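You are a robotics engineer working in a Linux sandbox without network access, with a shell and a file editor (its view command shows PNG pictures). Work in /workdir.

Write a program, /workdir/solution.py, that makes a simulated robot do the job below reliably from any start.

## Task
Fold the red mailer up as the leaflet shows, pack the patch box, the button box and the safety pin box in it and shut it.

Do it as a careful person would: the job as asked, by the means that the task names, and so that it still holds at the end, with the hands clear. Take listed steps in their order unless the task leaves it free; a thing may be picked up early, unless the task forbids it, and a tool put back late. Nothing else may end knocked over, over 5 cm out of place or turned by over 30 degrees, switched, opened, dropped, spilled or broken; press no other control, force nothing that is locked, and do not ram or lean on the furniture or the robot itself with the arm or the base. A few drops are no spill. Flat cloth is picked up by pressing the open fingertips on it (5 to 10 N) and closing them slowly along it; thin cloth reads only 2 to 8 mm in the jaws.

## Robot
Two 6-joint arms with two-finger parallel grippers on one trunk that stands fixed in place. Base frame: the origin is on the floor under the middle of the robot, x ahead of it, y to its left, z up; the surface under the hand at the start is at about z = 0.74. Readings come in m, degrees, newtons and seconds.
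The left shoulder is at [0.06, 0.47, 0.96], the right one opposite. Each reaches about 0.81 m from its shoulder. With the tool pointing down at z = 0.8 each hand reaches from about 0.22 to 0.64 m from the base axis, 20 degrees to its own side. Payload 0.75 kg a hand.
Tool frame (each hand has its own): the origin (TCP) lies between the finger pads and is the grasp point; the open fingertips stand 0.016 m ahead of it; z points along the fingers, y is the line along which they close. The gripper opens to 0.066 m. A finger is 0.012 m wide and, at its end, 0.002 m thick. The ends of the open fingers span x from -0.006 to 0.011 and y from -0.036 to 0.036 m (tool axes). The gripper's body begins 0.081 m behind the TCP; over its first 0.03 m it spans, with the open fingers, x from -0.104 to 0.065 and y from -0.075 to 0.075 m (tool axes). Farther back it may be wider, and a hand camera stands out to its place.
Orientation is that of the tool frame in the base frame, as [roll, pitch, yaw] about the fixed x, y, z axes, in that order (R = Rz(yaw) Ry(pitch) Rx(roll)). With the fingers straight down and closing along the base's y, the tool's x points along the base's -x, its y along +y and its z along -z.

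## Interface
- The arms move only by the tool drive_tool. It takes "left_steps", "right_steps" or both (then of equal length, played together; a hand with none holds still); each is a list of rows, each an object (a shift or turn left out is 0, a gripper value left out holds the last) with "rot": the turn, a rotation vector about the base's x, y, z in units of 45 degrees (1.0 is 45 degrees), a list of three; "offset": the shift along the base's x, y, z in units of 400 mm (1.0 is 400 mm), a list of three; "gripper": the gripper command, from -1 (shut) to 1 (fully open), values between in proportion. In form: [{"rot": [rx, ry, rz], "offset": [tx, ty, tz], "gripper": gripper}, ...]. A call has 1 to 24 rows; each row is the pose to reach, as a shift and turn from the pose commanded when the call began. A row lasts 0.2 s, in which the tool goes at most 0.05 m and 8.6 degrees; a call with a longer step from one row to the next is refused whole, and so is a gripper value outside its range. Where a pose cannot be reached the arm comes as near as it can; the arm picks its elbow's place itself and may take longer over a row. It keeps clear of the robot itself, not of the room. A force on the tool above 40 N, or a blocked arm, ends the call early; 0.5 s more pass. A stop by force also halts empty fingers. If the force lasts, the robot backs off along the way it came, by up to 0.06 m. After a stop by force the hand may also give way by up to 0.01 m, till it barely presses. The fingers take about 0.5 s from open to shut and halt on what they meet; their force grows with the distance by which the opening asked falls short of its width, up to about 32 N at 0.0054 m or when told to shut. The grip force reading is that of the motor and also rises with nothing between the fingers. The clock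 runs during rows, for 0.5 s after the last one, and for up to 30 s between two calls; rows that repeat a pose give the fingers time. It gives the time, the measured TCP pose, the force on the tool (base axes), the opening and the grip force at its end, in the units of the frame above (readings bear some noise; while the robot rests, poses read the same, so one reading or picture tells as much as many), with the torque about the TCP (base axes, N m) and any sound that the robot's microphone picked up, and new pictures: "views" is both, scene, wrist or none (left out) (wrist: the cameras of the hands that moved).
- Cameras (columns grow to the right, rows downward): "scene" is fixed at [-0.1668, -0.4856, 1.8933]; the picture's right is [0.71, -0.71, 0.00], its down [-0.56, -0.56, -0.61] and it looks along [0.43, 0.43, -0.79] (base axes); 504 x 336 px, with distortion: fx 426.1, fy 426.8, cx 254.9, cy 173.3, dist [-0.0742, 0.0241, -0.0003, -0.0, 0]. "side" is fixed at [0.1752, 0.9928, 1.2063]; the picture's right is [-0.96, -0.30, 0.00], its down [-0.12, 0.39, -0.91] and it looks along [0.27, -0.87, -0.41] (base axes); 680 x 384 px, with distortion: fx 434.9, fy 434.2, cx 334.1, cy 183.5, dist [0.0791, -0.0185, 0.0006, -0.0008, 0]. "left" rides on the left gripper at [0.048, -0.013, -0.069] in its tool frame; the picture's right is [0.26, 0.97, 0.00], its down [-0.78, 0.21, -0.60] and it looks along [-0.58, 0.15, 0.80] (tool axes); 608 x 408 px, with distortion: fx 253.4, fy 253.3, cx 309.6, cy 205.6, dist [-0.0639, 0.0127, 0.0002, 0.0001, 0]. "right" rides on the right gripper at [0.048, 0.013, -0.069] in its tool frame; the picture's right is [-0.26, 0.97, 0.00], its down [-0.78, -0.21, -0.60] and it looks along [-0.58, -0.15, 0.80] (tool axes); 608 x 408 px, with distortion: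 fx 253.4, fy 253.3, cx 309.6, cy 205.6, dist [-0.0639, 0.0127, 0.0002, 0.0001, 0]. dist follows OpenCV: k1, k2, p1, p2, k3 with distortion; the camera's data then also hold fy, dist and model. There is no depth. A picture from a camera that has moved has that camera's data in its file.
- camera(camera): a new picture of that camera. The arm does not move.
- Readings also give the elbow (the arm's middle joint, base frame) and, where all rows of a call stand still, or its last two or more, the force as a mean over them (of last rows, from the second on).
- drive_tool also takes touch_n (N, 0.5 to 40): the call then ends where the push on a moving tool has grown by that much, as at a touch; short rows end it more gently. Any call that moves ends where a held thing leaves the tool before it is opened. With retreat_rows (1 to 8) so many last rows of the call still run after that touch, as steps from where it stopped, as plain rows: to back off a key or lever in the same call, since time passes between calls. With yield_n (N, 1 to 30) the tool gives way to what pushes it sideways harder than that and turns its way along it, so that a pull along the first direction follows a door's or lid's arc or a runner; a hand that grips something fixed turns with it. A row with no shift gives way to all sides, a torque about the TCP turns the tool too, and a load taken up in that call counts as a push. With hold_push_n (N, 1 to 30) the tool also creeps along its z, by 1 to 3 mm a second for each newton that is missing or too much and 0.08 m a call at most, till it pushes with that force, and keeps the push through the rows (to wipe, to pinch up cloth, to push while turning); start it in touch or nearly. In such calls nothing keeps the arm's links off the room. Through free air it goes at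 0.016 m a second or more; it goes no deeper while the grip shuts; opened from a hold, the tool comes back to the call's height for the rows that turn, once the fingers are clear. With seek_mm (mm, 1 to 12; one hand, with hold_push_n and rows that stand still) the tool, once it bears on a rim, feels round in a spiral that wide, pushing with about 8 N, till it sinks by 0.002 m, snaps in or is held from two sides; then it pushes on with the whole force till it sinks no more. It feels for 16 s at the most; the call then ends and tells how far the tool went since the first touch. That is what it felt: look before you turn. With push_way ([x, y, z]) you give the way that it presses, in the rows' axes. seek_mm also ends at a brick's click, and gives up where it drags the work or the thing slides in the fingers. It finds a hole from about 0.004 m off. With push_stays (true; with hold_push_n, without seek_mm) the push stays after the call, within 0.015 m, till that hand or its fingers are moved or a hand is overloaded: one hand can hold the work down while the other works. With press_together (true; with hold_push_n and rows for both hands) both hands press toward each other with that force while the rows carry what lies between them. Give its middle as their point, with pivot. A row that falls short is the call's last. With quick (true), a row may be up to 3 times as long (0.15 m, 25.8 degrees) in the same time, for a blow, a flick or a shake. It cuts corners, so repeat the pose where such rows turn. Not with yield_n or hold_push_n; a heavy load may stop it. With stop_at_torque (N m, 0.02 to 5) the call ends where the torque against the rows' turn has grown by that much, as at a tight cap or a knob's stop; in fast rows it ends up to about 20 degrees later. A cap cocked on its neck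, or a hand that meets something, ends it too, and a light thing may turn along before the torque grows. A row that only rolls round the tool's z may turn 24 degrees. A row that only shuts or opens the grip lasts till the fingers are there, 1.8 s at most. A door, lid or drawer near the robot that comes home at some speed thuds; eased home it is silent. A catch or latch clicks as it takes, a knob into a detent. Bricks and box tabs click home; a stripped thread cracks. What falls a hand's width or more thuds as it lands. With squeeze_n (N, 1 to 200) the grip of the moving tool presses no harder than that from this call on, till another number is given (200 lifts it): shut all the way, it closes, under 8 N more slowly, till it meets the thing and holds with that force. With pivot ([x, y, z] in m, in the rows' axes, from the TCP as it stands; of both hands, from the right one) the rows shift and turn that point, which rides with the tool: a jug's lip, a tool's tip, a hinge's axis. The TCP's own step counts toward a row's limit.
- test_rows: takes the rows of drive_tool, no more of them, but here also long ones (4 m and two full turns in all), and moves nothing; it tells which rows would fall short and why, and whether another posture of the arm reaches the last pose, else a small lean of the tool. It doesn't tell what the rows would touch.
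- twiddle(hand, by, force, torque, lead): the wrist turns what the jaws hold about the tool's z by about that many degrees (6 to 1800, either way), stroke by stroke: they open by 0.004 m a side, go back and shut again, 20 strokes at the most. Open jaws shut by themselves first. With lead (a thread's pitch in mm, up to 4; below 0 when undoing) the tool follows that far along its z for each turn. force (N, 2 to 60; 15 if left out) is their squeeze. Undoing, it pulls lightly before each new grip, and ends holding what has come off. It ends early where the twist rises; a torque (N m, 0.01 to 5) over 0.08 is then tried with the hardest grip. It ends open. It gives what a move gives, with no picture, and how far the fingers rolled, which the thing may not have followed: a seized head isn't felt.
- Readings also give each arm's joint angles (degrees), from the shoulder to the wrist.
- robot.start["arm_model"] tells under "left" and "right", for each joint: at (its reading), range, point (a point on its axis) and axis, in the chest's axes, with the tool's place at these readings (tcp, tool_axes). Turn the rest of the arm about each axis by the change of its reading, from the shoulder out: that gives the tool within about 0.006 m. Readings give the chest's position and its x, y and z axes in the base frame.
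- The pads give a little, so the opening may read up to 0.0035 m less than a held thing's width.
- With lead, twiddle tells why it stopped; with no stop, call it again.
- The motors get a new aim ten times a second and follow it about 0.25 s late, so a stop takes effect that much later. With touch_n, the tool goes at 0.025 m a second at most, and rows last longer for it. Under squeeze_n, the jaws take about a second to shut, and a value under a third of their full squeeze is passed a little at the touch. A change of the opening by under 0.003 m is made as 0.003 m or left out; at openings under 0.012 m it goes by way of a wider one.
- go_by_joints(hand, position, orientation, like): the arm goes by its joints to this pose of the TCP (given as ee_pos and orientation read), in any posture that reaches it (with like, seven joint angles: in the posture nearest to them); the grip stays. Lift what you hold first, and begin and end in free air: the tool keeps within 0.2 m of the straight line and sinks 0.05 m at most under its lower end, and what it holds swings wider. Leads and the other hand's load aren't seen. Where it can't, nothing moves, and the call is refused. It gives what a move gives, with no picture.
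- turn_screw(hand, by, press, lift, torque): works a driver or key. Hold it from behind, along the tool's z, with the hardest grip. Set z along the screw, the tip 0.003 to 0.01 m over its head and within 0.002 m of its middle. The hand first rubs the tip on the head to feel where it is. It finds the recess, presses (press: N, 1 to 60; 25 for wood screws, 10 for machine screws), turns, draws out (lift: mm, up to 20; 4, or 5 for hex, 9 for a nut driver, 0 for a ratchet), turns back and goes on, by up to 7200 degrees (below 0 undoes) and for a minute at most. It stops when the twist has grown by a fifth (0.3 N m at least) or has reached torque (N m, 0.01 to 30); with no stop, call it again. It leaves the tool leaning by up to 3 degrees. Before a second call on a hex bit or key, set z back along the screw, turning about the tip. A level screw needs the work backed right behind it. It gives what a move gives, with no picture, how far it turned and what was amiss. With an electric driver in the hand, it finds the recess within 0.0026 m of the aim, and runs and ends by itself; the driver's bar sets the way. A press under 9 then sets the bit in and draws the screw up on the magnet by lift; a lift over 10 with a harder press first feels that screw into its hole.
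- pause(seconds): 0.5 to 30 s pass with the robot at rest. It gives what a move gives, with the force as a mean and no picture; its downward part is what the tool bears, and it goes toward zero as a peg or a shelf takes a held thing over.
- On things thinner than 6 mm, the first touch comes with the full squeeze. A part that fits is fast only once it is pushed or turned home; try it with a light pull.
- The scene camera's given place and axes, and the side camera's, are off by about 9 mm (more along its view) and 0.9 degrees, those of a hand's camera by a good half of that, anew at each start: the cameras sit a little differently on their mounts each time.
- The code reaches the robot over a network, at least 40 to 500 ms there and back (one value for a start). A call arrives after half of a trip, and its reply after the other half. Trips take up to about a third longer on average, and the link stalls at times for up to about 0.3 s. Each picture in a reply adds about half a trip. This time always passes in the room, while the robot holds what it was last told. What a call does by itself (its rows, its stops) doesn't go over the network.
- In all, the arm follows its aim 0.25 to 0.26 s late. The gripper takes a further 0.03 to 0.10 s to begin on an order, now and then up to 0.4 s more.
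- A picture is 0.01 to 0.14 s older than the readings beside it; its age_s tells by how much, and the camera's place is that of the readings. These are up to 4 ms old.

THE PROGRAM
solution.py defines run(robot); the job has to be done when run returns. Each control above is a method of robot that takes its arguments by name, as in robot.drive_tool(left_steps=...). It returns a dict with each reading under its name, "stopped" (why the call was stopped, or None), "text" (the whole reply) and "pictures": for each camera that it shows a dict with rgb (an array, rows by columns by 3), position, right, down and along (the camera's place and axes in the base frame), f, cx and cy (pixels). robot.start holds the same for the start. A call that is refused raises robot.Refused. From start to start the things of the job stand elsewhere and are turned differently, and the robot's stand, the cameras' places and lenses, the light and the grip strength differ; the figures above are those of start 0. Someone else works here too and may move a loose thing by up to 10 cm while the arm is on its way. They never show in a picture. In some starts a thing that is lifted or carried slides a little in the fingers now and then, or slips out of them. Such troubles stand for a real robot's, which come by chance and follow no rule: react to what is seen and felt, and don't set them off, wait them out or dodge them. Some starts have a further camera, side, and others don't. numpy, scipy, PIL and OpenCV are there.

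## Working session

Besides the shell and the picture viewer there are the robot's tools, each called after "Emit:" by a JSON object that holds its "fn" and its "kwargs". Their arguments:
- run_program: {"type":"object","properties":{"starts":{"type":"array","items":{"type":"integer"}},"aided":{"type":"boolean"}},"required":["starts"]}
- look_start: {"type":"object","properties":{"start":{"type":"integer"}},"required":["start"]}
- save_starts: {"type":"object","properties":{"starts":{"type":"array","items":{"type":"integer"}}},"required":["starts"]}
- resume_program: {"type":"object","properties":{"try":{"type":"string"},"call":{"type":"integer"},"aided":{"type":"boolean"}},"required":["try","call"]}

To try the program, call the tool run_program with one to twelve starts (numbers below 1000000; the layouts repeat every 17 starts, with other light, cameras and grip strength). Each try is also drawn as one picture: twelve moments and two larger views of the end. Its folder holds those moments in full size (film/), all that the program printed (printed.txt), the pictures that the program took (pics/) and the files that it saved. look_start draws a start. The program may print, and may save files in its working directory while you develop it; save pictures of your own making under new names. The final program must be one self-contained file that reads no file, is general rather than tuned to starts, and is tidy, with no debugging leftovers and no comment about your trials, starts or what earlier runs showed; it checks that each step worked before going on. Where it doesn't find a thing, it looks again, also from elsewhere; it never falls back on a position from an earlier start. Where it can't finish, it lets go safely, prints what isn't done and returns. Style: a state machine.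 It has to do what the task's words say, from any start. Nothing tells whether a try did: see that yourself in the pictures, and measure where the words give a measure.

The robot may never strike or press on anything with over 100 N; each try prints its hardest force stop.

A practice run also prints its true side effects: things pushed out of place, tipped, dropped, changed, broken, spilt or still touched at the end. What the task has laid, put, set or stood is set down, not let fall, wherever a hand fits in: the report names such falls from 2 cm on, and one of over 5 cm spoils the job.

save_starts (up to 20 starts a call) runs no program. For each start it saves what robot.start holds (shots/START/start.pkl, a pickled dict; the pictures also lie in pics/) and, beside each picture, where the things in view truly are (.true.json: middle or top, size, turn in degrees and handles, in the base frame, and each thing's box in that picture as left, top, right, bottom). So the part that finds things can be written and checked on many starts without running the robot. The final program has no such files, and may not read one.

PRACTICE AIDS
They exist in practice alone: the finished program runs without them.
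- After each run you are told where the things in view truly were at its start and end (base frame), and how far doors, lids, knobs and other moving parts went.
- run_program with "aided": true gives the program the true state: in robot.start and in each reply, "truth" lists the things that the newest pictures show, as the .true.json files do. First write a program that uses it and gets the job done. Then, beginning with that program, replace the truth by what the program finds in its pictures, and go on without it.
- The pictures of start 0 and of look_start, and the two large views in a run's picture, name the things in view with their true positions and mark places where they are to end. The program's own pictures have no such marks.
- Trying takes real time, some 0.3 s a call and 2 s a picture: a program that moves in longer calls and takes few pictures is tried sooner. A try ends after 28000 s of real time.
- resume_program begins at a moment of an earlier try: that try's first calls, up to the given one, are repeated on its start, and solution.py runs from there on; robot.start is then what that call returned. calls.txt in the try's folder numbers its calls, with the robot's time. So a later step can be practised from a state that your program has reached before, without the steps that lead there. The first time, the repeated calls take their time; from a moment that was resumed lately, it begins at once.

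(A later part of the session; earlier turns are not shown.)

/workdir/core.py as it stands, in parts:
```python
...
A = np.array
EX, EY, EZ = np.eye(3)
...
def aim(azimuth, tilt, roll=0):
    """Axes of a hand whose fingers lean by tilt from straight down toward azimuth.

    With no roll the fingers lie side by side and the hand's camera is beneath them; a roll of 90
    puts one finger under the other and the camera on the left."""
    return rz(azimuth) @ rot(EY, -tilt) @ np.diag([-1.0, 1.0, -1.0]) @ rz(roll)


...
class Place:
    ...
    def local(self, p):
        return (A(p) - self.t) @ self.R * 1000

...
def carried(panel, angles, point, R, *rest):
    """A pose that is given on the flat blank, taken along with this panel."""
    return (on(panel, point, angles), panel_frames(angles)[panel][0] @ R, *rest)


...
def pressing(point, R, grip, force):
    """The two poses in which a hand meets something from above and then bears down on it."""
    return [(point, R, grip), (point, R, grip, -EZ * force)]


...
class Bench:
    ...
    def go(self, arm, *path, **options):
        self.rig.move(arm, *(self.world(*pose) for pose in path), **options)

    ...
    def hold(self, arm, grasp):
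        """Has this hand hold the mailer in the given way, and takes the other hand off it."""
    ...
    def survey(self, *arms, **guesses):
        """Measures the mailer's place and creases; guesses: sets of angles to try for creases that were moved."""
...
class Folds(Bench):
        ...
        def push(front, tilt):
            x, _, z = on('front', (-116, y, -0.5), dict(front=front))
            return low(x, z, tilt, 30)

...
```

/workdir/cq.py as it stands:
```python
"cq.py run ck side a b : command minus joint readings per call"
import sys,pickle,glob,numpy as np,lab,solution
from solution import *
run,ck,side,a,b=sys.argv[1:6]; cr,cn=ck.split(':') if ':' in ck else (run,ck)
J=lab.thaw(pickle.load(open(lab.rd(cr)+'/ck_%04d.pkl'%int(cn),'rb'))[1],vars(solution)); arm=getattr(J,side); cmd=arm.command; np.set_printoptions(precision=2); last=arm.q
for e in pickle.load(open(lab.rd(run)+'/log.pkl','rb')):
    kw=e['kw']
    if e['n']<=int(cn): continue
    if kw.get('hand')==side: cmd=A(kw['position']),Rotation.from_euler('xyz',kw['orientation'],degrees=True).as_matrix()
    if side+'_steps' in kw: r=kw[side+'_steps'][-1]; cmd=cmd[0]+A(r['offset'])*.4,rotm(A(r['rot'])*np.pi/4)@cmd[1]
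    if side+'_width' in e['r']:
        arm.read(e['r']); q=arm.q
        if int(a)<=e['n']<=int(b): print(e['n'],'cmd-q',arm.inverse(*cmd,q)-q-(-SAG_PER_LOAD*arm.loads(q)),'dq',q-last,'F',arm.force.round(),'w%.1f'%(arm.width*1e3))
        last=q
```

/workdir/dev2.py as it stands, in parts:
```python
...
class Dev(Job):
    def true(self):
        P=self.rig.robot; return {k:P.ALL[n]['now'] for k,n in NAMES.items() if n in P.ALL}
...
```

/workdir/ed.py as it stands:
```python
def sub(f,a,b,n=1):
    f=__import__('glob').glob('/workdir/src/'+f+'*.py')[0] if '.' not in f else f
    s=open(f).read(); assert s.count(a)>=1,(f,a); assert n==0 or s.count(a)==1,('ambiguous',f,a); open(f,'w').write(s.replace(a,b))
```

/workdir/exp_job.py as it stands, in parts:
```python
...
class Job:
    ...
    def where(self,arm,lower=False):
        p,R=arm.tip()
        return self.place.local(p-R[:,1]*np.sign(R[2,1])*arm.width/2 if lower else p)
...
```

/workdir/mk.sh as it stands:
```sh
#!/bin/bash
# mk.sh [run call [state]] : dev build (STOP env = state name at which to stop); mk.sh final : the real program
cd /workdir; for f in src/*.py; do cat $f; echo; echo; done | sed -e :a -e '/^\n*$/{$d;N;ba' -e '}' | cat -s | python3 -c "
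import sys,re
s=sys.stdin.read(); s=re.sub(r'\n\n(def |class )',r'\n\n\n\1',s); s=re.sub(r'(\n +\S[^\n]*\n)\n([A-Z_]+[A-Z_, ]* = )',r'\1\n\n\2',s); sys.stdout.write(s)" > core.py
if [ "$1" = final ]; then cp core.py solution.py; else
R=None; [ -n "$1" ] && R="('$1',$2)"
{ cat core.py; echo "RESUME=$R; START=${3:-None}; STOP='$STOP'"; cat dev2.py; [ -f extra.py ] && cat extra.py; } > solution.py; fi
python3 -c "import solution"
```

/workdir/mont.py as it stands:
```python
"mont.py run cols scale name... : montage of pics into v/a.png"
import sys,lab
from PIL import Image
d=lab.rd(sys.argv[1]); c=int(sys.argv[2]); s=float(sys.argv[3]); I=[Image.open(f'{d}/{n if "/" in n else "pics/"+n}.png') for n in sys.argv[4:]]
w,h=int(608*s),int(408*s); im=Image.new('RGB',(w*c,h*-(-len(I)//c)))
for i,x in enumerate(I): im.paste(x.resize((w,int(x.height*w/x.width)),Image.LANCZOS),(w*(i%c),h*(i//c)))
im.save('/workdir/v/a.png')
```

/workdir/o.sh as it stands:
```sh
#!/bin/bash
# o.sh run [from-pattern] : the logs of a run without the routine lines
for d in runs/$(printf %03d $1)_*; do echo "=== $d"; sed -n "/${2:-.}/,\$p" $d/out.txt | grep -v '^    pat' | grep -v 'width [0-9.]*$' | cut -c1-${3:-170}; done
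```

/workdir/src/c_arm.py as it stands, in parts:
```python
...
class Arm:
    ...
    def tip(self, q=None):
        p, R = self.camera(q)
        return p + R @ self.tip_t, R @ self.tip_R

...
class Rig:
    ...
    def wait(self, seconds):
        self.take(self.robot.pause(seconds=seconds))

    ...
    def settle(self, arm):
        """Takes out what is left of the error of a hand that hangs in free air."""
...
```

```bash
cd /workdir; python3 - <<'E'
from ed import sub
sub('c_','''        self.way = np.where(moves, np.sign(change), self.way)
        self.aim =''','''        self.way = np.where(moves, np.sign(change), self.way)
        if self.push[2] < -7:
            self.way[1] = 1
        self.aim =''')
sub('c_','''"""The tool pose to command so that the joints, which sag and trail by their friction, come to q."""''','''"""The tool pose to command so that the joints, which sag and trail by their friction, come to q.

        The shoulder of a hand that bears down is always led downward, lest the hand lose its hold."""''')
E
cat > extra.py <<'E'
def lv(self,press,squeeze,angles,edge=(-132,40),first=3,tilt=1.9,gap=0.5):
    arm=self.left; P=self.rig.robot; panel='front'; n=A([-1.,0,0]); R,z=aim(360,tilt,90),2.05
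    def at(gap, up=0, bend=0, force=0, grip=66): return carried(panel, {panel: bend}, A([*edge, z + up]) + n * (gap - 33), R, grip, -EZ * force)
    def st(): 
        p,Rr=arm.tip(); l=self.place.local(p); F=arm.force@self.place.R; T=A(P.log[-1]['r']['left_wrist_torque'])@self.place.R; y=self.place.R.T@Rr[:,1]
        return 'w%.1f a%.0f X%.0f F%.0f T%.0f'%(arm.width*1e3,self.true()['front'],l[0],F[0],T[1]*100)
    self.go(arm, at(first, 20), at(first, 5), step=0.015); self.rig.settle(arm)
    self.go(arm, at(first), at(first, force=press), step=0.005); o=[st()]
    try:
        self.go(arm, *[at(gap, force=press, grip=52)] * 4, squeeze_n=squeeze); o.append(st())
        for a in angles:
            self.go(arm, at(gap,0,a,press,52),turn=3); o.append(st())
            if arm.width<.053: break
    except Stopped: o.append('STOP')
    print('N%d S%d e%s:'%(press,squeeze,edge),' | '.join(o))
    self.go(arm,at(gap,0,2,press/2,52)); self.go(arm, at(3, 0, 0, 2), at(3, 4), at(3, 20),squeeze_n=200)
def work(self,i):
    self.go(self.left,((-102,40,72),aim(0,1.9,90),66)); self.survey(self.left)
    for N,S in ((12,6),(12,9),(12,12),(12,16),(15,22),(8,9)): lv(self,N,S,(7,14))
    for N,S in ((12,6),(12,9),(12,12),(12,16)): lv(self,N,S,(7,14),(-123.5,0))
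Dev.work=work
E
./mk.sh 49.13 320
```

```text
(no output)
```

Emit:
{"fn": "resume_program", "kwargs": {"try": "049_start13", "call": 320, "aided": true}}

```text
start 13: the program ran to its end; ended at 663 s after 98 calls; force stops 0; side effects: kit box right roll is still touched; kit box right inner is still touched; picture: runs/052_start13/film.png
truly, at the start (base frame, m): red mailer middle [0.425, 0.293, 0.741], turned -77.0 degrees; patch box middle [0.415, -0.044, 0.748], turned -91.0 degrees; red mailer inside top [0.429, 0.294, 0.743], turned -77.0 degrees; button box middle [0.345, -0.085, 0.748], turned -82.0 degrees; safety pin box middle [0.497, -0.052, 0.748], turned -58.0 degrees; red mailer right inner wall middle [0.474, 0.084, 0.741], turned to 0.0 degrees (shut 90.0, open 0.0); red mailer right front ear middle [0.362, 0.153, 0.741], turned to -0.0 degrees (shut 90.0, open 0.0); red mailer right wall top middle [0.465, 0.123, 0.741], turned to 0.0 degrees (shut 90.0, open 0.0); red mailer right outer wall middle [0.456, 0.161, 0.741], turned to -0.0 degrees (shut 90.0, open 0.0); red mailer front wall middle [0.333, 0.271, 0.741], turned to 0.0 degrees (shut 90.0, open 0.0); red mailer left front ear middle [0.306, 0.389, 0.741], turned to -0.0 degrees (shut 90.0, open 0.0); red mailer right back ear middle [0.545, 0.196, 0.741], turned to 0.0 degrees (shut 90.0, open 0.0); red mailer left outer wall middle [0.394, 0.424, 0.741], turned to -0.0 degrees (shut 90.0, open 0.0); red mailer back wall middle [0.518, 0.315, 0.741], turned to -0.0 degrees (shut 90.0, open 0.0); red mailer left wall top middle [0.385, 0.463, 0.741], turned to 0.0 degrees (shut 90.0, open 0.0); red mailer left back ear middle [0.489, 0.433, 0.741],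 turned to 0.0 degrees (shut 90.0, open 0.0)
truly, at the end (base frame, m): red mailer middle [0.437, 0.161, 0.742], turned -58.0 degrees; patch box middle [0.537, -0.207, 0.748], turned 0.0 degrees; red mailer inside top [0.441, 0.163, 0.743], turned -58.0 degrees; button box middle [0.509, -0.281, 0.748], turned 0.0 degrees; safety pin box middle [0.499, -0.343, 0.748], turned 0.0 degrees; red mailer right inner wall middle [0.55, -0.021, 0.741], turned to 0.2 degrees (shut 90.0, open 0.0); red mailer front wall middle [0.356, 0.111, 0.742], turned to 0.8 degrees (shut 90.0, open 0.0); red mailer right wall top middle [0.529, 0.012, 0.741], turned to -0.2 degrees (shut 90.0, open 0.0); red mailer right outer wall middle [0.508, 0.046, 0.742], turned to -0.0 degrees (shut 90.0, open 0.0); red mailer right front ear middle [0.421, 0.008, 0.743], turned to 1.2 degrees (shut 90.0, open 0.0); red mailer right back ear middle [0.559, 0.094, 0.776], turned to -11.3 degrees (shut 90.0, open 0.0); red mailer left front ear middle [0.293, 0.215, 0.742], turned to 0.7 degrees (shut 90.0, open 0.0); red mailer back wall middle [0.491, 0.194, 0.778], turned to 83.4 degrees (shut 90.0, open 0.0); red mailer right lid wing middle [0.552, 0.098, 0.871], turned to 0.2 degrees (shut 90.0, open 0.0); red mailer left outer wall middle [0.366, 0.276, 0.742], turned to 0.0 degrees (shut 90.0, open 0.0); red mailer lid middle [0.492, 0.195, 0.871], turned to 9.6 degrees (shut 90.0, open 0.0)
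truly, parts that move: red mailer right inner wall turns from 90 (shut) to 0 (open) degrees: 0 at the start, 0 to 0.2 on the way, 0.2 at the end; red mailer right front ear turns from 90 (shut) to 0 (open) degrees: -0 at the start, -0 to 1.3 on the way, 1.2 at the end; red mailer right wall top turns from 90 (shut) to 0 (open) degrees: 0 at the start, -0.2 to 0 on the way, -0.2 at the end; red mailer right outer wall turns from 90 (shut) to 0 (open) degrees: -0 at the start, -0 to -0 on the way, -0 at the end; red mailer front wall turns from 90 (shut) to 0 (open) degrees: 0 at the start, 0 to 14 on the way, 0.8 at the end; red mailer left front ear turns from 90 (shut) to 0 (open) degrees: -0 at the start, -0 to 0.7 on the way, 0.7 at the end; red mailer right back ear turns from 90 (shut) to 0 (open) degrees: 0 at the start, -11.4 to 0 on the way, -11.3 at the end; red mailer left outer wall turns from 90 (shut) to 0 (open) degrees: -0 at the start, -0 to 0.1 on the way, 0 at the end
```

```bash
cd /workdir; cat runs/052*/out.txt | cut -c1-220
```

```text
   [324] survey (0.436 0.160 32) err 0.7 5.1 0.3 h375/510 v1.0 back=83/84 lid=11/10
N12 S6 e(-132, 40): w65.8 a0 X-102 F-3 T-62 | w61.9 a0 X-101 F-4 T-72 | w51.8 a0 X-96 F2 T-27
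N12 S9 e(-132, 40): w65.8 a0 X-102 F-2 T-61 | w63.3 a0 X-100 F-2 T-73 | w63.3 a7 X-100 F-1 T-59 | w53.5 a0 X-96 F0 T-34
N12 S12 e(-132, 40): w65.8 a0 X-102 F-1 T-58 | w62.7 a0 X-101 F-1 T-66 | w62.7 a7 X-100 F-3 T-69 | w52.1 a0 X-97 F0 T-12
N12 S16 e(-132, 40): w66.1 a0 X-101 F1 T-62 | w63.0 a0 X-101 F-1 T-64 | w61.6 a7 X-101 F-2 T-55 | w51.8 a0 X-99 F-2 T-16
N15 S22 e(-132, 40): w65.8 a0 X-105 F-2 T-52 | w59.1 a0 X-102 F-3 T-83 | w51.2 a0 X-102 F-2 T-29
N8 S9 e(-132, 40): w65.5 a0 X-103 F0 T-23 | w62.2 a0 X-102 F-3 T-62 | w62.2 a7 X-101 F-3 T-39 | w52.6 a0 X-98 F-2 T-12
N12 S6 e(-123.5, 0): w65.8 a0 X-93 F0 T34 | w61.6 a0 X-92 F-2 T-45 | w61.6 a7 X-92 F-3 T-52 | w61.6 a14 X-91 F-2 T-48
N12 S9 e(-123.5, 0): w65.8 a0 X-94 F1 T-64 | w59.6 a0 X-91 F-2 T-43 | w59.6 a7 X-91 F-3 T-54 | w59.6 a14 X-90 F-3 T-71
N12 S12 e(-123.5, 0): w65.5 a0 X-94 F0 T-59 | w59.1 a0 X-91 F-2 T-59 | w58.8 a7 X-91 F-2 T-51 | w58.8 a14 X-90 F-1 T-60
N12 S16 e(-123.5, 0): w65.5 a0 X-94 F-2 T-50 | w58.2 a0 X-91 F-3 T-54 | w56.3 a7 X-92 F-3 T-53 | w56.3 a14 X-91 F-4 T-67
real time 233 s
```

```bash
cd /workdir; cat > extra.py <<'E'
def lv(self,press,squeeze,angles,edge=(-132,40),worm=0,wait=0):
    arm=self.left; P=self.rig.robot; panel='front'; n=A([-1.,0,0]); z=2.05; gap=.5
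    def at(gap, up=0, bend=0, force=0, grip=66,tilt=1.9): return carried(panel, {panel: bend}, A([*edge, z + up]) + n * (gap - 33), aim(360,tilt,90), grip, -EZ * force)
    def st(): 
        p,Rr=arm.tip(); l=self.place.local(p); F=arm.force@self.place.R; T=A(P.log[-1]['r']['left_wrist_torque'])@self.place.R; y=self.place.R.T@Rr[:,1]
        return 'w%.1f a%.0f X%.0f F%.0f T%.0f'%(arm.width*1e3,self.true()['front'],l[0],F[0],T[1]*100)
    self.go(arm, at(3, 20), at(3, 5), step=0.015); self.rig.settle(arm)
    self.go(arm, at(3), at(3, force=press), step=0.005); o=[st()]
    try:
        self.go(arm, *[at(gap, force=press, grip=52)] * 4, squeeze_n=squeeze); o.append(st())
        if worm:
            gap=worm
            self.go(arm, *[at(.5,force=press,grip=52,tilt=4)]*2, *[at(gap,force=press,tilt=4)]*5, *[at(gap,force=press)]*2); o.append(st())
            self.go(arm, *[at(gap, force=press, grip=52)] * 4, squeeze_n=squeeze); o.append(st())
        for a in angles:
            self.go(arm, at(gap,0,a,press,52),turn=3); o.append(st())
            if arm.width<.053: break
        if wait: self.rig.wait(wait); o.append(st())
    except Stopped: o.append('STOP')
    print('N%d S%d e%s:'%(press,squeeze,edge),' | '.join(o))
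    self.go(arm,at(gap,0,2,press/2,52)); self.go(arm, at(3, 0, 0, 2), at(3, 4), at(3, 20),squeeze_n=200)
def work(self,i):
    self.go(self.left,((-102,40,72),aim(0,1.9,90),66)); self.survey(self.left)
    lv(self,12,12,(7,),wait=8)
    for N,S,w in ((12,12,-2),(12,9,-2),(12,16,-2),(12,12,-4)): lv(self,N,S,(7,14),worm=w)
    lv(self,12,11,(14,24,34),(-123.5,0),wait=7)
Dev.work=work
E
./mk.sh 49.13 320
```

```text
(no output)
```

Emit:
{"fn": "resume_program", "kwargs": {"try": "049_start13", "call": 320, "aided": true}}

```text
start 13: the program ran to its end; ended at 652 s after 67 calls; force stops 0; side effects: kit box right roll is still touched; kit box right inner is still touched; picture: runs/053_start13/film.png
truly, at the start (base frame, m): red mailer middle [0.425, 0.293, 0.741], turned -77.0 degrees; patch box middle [0.415, -0.044, 0.748], turned -91.0 degrees; red mailer inside top [0.429, 0.294, 0.743], turned -77.0 degrees; button box middle [0.345, -0.085, 0.748], turned -82.0 degrees; safety pin box middle [0.497, -0.052, 0.748], turned -58.0 degrees; red mailer right inner wall middle [0.474, 0.084, 0.741], turned to 0.0 degrees (shut 90.0, open 0.0); red mailer right front ear middle [0.362, 0.153, 0.741], turned to -0.0 degrees (shut 90.0, open 0.0); red mailer right wall top middle [0.465, 0.123, 0.741], turned to 0.0 degrees (shut 90.0, open 0.0); red mailer right outer wall middle [0.456, 0.161, 0.741], turned to -0.0 degrees (shut 90.0, open 0.0); red mailer front wall middle [0.333, 0.271, 0.741], turned to 0.0 degrees (shut 90.0, open 0.0); red mailer left front ear middle [0.306, 0.389, 0.741], turned to -0.0 degrees (shut 90.0, open 0.0); red mailer right back ear middle [0.545, 0.196, 0.741], turned to 0.0 degrees (shut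 90.0, open 0.0); red mailer left outer wall middle [0.394, 0.424, 0.741], turned to -0.0 degrees (shut 90.0, open 0.0); red mailer back wall middle [0.518, 0.315, 0.741], turned to -0.0 degrees (shut 90.0, open 0.0); red mailer left wall top middle [0.385, 0.463, 0.741], turned to 0.0 degrees (shut 90.0, open 0.0); red mailer left back ear middle [0.489, 0.433, 0.741], turned to 0.0 degrees (shut 90.0, open 0.0)
truly, at the end (base frame, m): red mailer middle [0.44, 0.162, 0.742], turned -59.0 degrees; patch box middle [0.537, -0.207, 0.748], turned 0.0 degrees; red mailer inside top [0.443, 0.164, 0.743], turned -59.0 degrees; button box middle [0.509, -0.281, 0.748], turned 0.0 degrees; safety pin box middle [0.499, -0.343, 0.748], turned 0.0 degrees; red mailer right inner wall middle [0.55, -0.021, 0.741], turned to 0.2 degrees (shut 90.0, open 0.0); red mailer front wall middle [0.358, 0.113, 0.742], turned to 0.0 degrees (shut 90.0, open 0.0); red mailer right wall top middle [0.53, 0.012, 0.741], turned to -0.2 degrees (shut 90.0, open 0.0); red mailer right outer wall middle [0.51, 0.046, 0.742], turned to -0.0 degrees (shut 90.0, open 0.0); red mailer right front ear middle [0.422, 0.009, 0.742], turned to 1.3 degrees (shut 90.0, open 0.0); red mailer right back ear middle [0.561, 0.094, 0.776], turned to -11.3 degrees (shut 90.0, open 0.0); red mailer left front ear middle [0.297, 0.217, 0.742], turned to 0.7 degrees (shut 90.0, open 0.0); red mailer back wall middle [0.494, 0.195, 0.778], turned to 83.0 degrees (shut 90.0, open 0.0); red mailer right lid wing middle [0.555, 0.098, 0.871], turned to 0.2 degrees (shut 90.0, open 0.0); red mailer left outer wall middle [0.37, 0.278, 0.742], turned to 0.1 degrees (shut 90.0, open 0.0); red mailer lid middle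 [0.496, 0.196, 0.871], turned to 9.7 degrees (shut 90.0, open 0.0)
truly, parts that move: red mailer right inner wall turns from 90 (shut) to 0 (open) degrees: 0 at the start, 0 to 0.2 on the way, 0.2 at the end; red mailer right front ear turns from 90 (shut) to 0 (open) degrees: -0 at the start, -0 to 1.3 on the way, 1.3 at the end; red mailer right wall top turns from 90 (shut) to 0 (open) degrees: 0 at the start, -0.2 to 0 on the way, -0.2 at the end; red mailer right outer wall turns from 90 (shut) to 0 (open) degrees: -0 at the start, -0 to -0 on the way, -0 at the end; red mailer front wall turns from 90 (shut) to 0 (open) degrees: 0 at the start, 0 to 13.7 on the way, 0 at the end; red mailer left front ear turns from 90 (shut) to 0 (open) degrees: -0 at the start, -0 to 0.7 on the way, 0.7 at the end; red mailer right back ear turns from 90 (shut) to 0 (open) degrees: 0 at the start, -11.4 to 0 on the way, -11.3 at the end; red mailer left outer wall turns from 90 (shut) to 0 (open) degrees: -0 at the start, -0 to 0.1 on the way, 0.1 at the end
```

```bash
cd /workdir; cat runs/053*/out.txt | cut -c1-250
```

```text
   [324] survey (0.436 0.160 32) err 0.7 5.1 0.3 h375/510 v1.0 back=83/84 lid=11/10
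N12 S12 e(-132, 40): w65.8 a0 X-102 F-2 T-63 | w61.9 a0 X-100 F-4 T-58 | w61.9 a7 X-100 F-2 T-64 | w61.9 a7 X-100 F-2 T-65
N12 S12 e(-132, 40): w65.2 a0 X-101 F-2 T-51 | w62.4 a0 X-100 F-3 T-62 | w65.8 a0 X-98 F-3 T-42 | w65.5 a0 X-98 F-3 T-51 | w65.5 a7 X-98 F-2 T-74 | w65.5 a14 X-97 F-2 T-74
N12 S9 e(-132, 40): w65.5 a0 X-101 F-1 T-65 | w60.5 a0 X-99 F-0 T-63 | w65.8 a0 X-97 F-1 T-54 | w65.0 a0 X-96 F-0 T-37 | w64.7 a7 X-96 F-1 T-74 | w53.2 a0 X-93 F0 T-21
N12 S16 e(-132, 40): w65.8 a0 X-102 F-1 T-62 | w59.9 a0 X-99 F-1 T-58 | w65.8 a0 X-98 F-1 T-36 | w58.8 a0 X-99 F-3 T-58 | w52.9 a0 X-99 F-1 T-43
N12 S12 e(-132, 40): w66.1 a0 X-103 F-0 T-66 | w59.1 a0 X-100 F0 T-65 | w65.5 a0 X-97 F-2 T-47 | w64.7 a0 X-96 F-2 T-22 | w64.7 a7 X-96 F-2 T-69 | w64.7 a14 X-95 F-3 T-69
N12 S11 e(-123.5, 0): w65.8 a0 X-94 F-2 T-52 | w56.0 a0 X-89 F-0 T-28 | w51.8 a0 X-89 F-1 T-28 | w51.5 a0 X-89 F-1 T-34
real time 213 s
```

```bash
cd /workdir && ls && wc -l src/* && cat mk.sh && cat extra.py | head -150
```

```text
__pycache__
b.sh
body.py
body_keep.py
chk.py
core.py
cq.py
dev.py
dev2.py
dry.py
dry.sh
dry1.py
dryf.py
ds.py
ed.py
exp_cal.py
exp_job.py
extra.py
keep_front.py
kin.py
lab.py
lg.py
lib0.py
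mk.sh
mock.py
mont.py
o.sh
old
pics
pin.py
probe.py
runs
sheet.py
shots
solution.py
src
start0
t1.py
t10.py
t11.py
t12.py
t2.py
t3.py
t4.py
t5.py
t6.py
t7.py
t8.py
t9.py
tb.py
tb2.py
tq.py
up.py
v
vis.py
  159 src/a_geometry.py
  211 src/b1_vision.py
  249 src/b2_models.py
  322 src/c_arm.py
  218 src/d_bench.py
  393 src/e_folds.py
  238 src/f_boxes.py
   80 src/g_job.py
 1870 total
#!/bin/bash
# mk.sh [run call [state]] : dev build (STOP env = state name at which to stop); mk.sh final : the real program
cd /workdir; for f in src/*.py; do cat $f; echo; echo; done | sed -e :a -e '/^\n*$/{$d;N;ba' -e '}' | cat -s | python3 -c "
import sys,re
s=sys.stdin.read(); s=re.sub(r'\n\n(def |class )',r'\n\n\n\1',s); s=re.sub(r'(\n +\S[^\n]*\n)\n([A-Z_]+[A-Z_, ]* = )',r'\1\n\n\2',s); sys.stdout.write(s)" > core.py
if [ "$1" = final ]; then cp core.py solution.py; else
R=None; [ -n "$1" ] && R="('$1',$2)"
{ cat core.py; echo "RESUME=$R; START=${3:-None}; STOP='$STOP'"; cat dev2.py; [ -f extra.py ] && cat extra.py; } > solution.py; fi
python3 -c "import solution"
def lv(self,press,squeeze,angles,edge=(-132,40),worm=0,wait=0):
    arm=self.left; P=self.rig.robot; panel='front'; n=A([-1.,0,0]); z=2.05; gap=.5
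    def at(gap, up=0, bend=0, force=0, grip=66,tilt=1.9): return carried(panel, {panel: bend}, A([*edge, z + up]) + n * (gap - 33), aim(360,tilt,90), grip, -EZ * force)
    def st(): 
        p,Rr=arm.tip(); l=self.place.local(p); F=arm.force@self.place.R; T=A(P.log[-1]['r']['left_wrist_torque'])@self.place.R; y=self.place.R.T@Rr[:,1]
        return 'w%.1f a%.0f X%.0f F%.0f T%.0f'%(arm.width*1e3,self.true()['front'],l[0],F[0],T[1]*100)
    self.go(arm, at(3, 20), at(3, 5), step=0.015); self.rig.settle(arm)
    self.go(arm, at(3), at(3, force=press), step=0.005); o=[st()]
    try:
        self.go(arm, *[at(gap, force=press, grip=52)] * 4, squeeze_n=squeeze); o.append(st())
        if worm:
            gap=worm
            self.go(arm, *[at(.5,force=press,grip=52,tilt=4)]*2, *[at(gap,force=press,tilt=4)]*5, *[at(gap,force=press)]*2); o.append(st())
            self.go(arm, *[at(gap, force=press, grip=52)] * 4, squeeze_n=squeeze); o.append(st())
        for a in angles:
            self.go(arm, at(gap,0,a,press,52),turn=3); o.append(st())
            if arm.width<.053: break
        if wait: self.rig.wait(wait); o.append(st())
    except Stopped: o.append('STOP')
    print('N%d S%d e%s:'%(press,squeeze,edge),' | '.join(o))
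    self.go(arm,at(gap,0,2,press/2,52)); self.go(arm, at(3, 0, 0, 2), at(3, 4), at(3, 20),squeeze_n=200)
def work(self,i):
    self.go(self.left,((-102,40,72),aim(0,1.9,90),66)); self.survey(self.left)
    lv(self,12,12,(7,),wait=8)
    for N,S,w in ((12,12,-2),(12,9,-2),(12,16,-2),(12,12,-4)): lv(self,N,S,(7,14),worm=w)
    lv(self,12,11,(14,24,34),(-123.5,0),wait=7)
Dev.work=work
```

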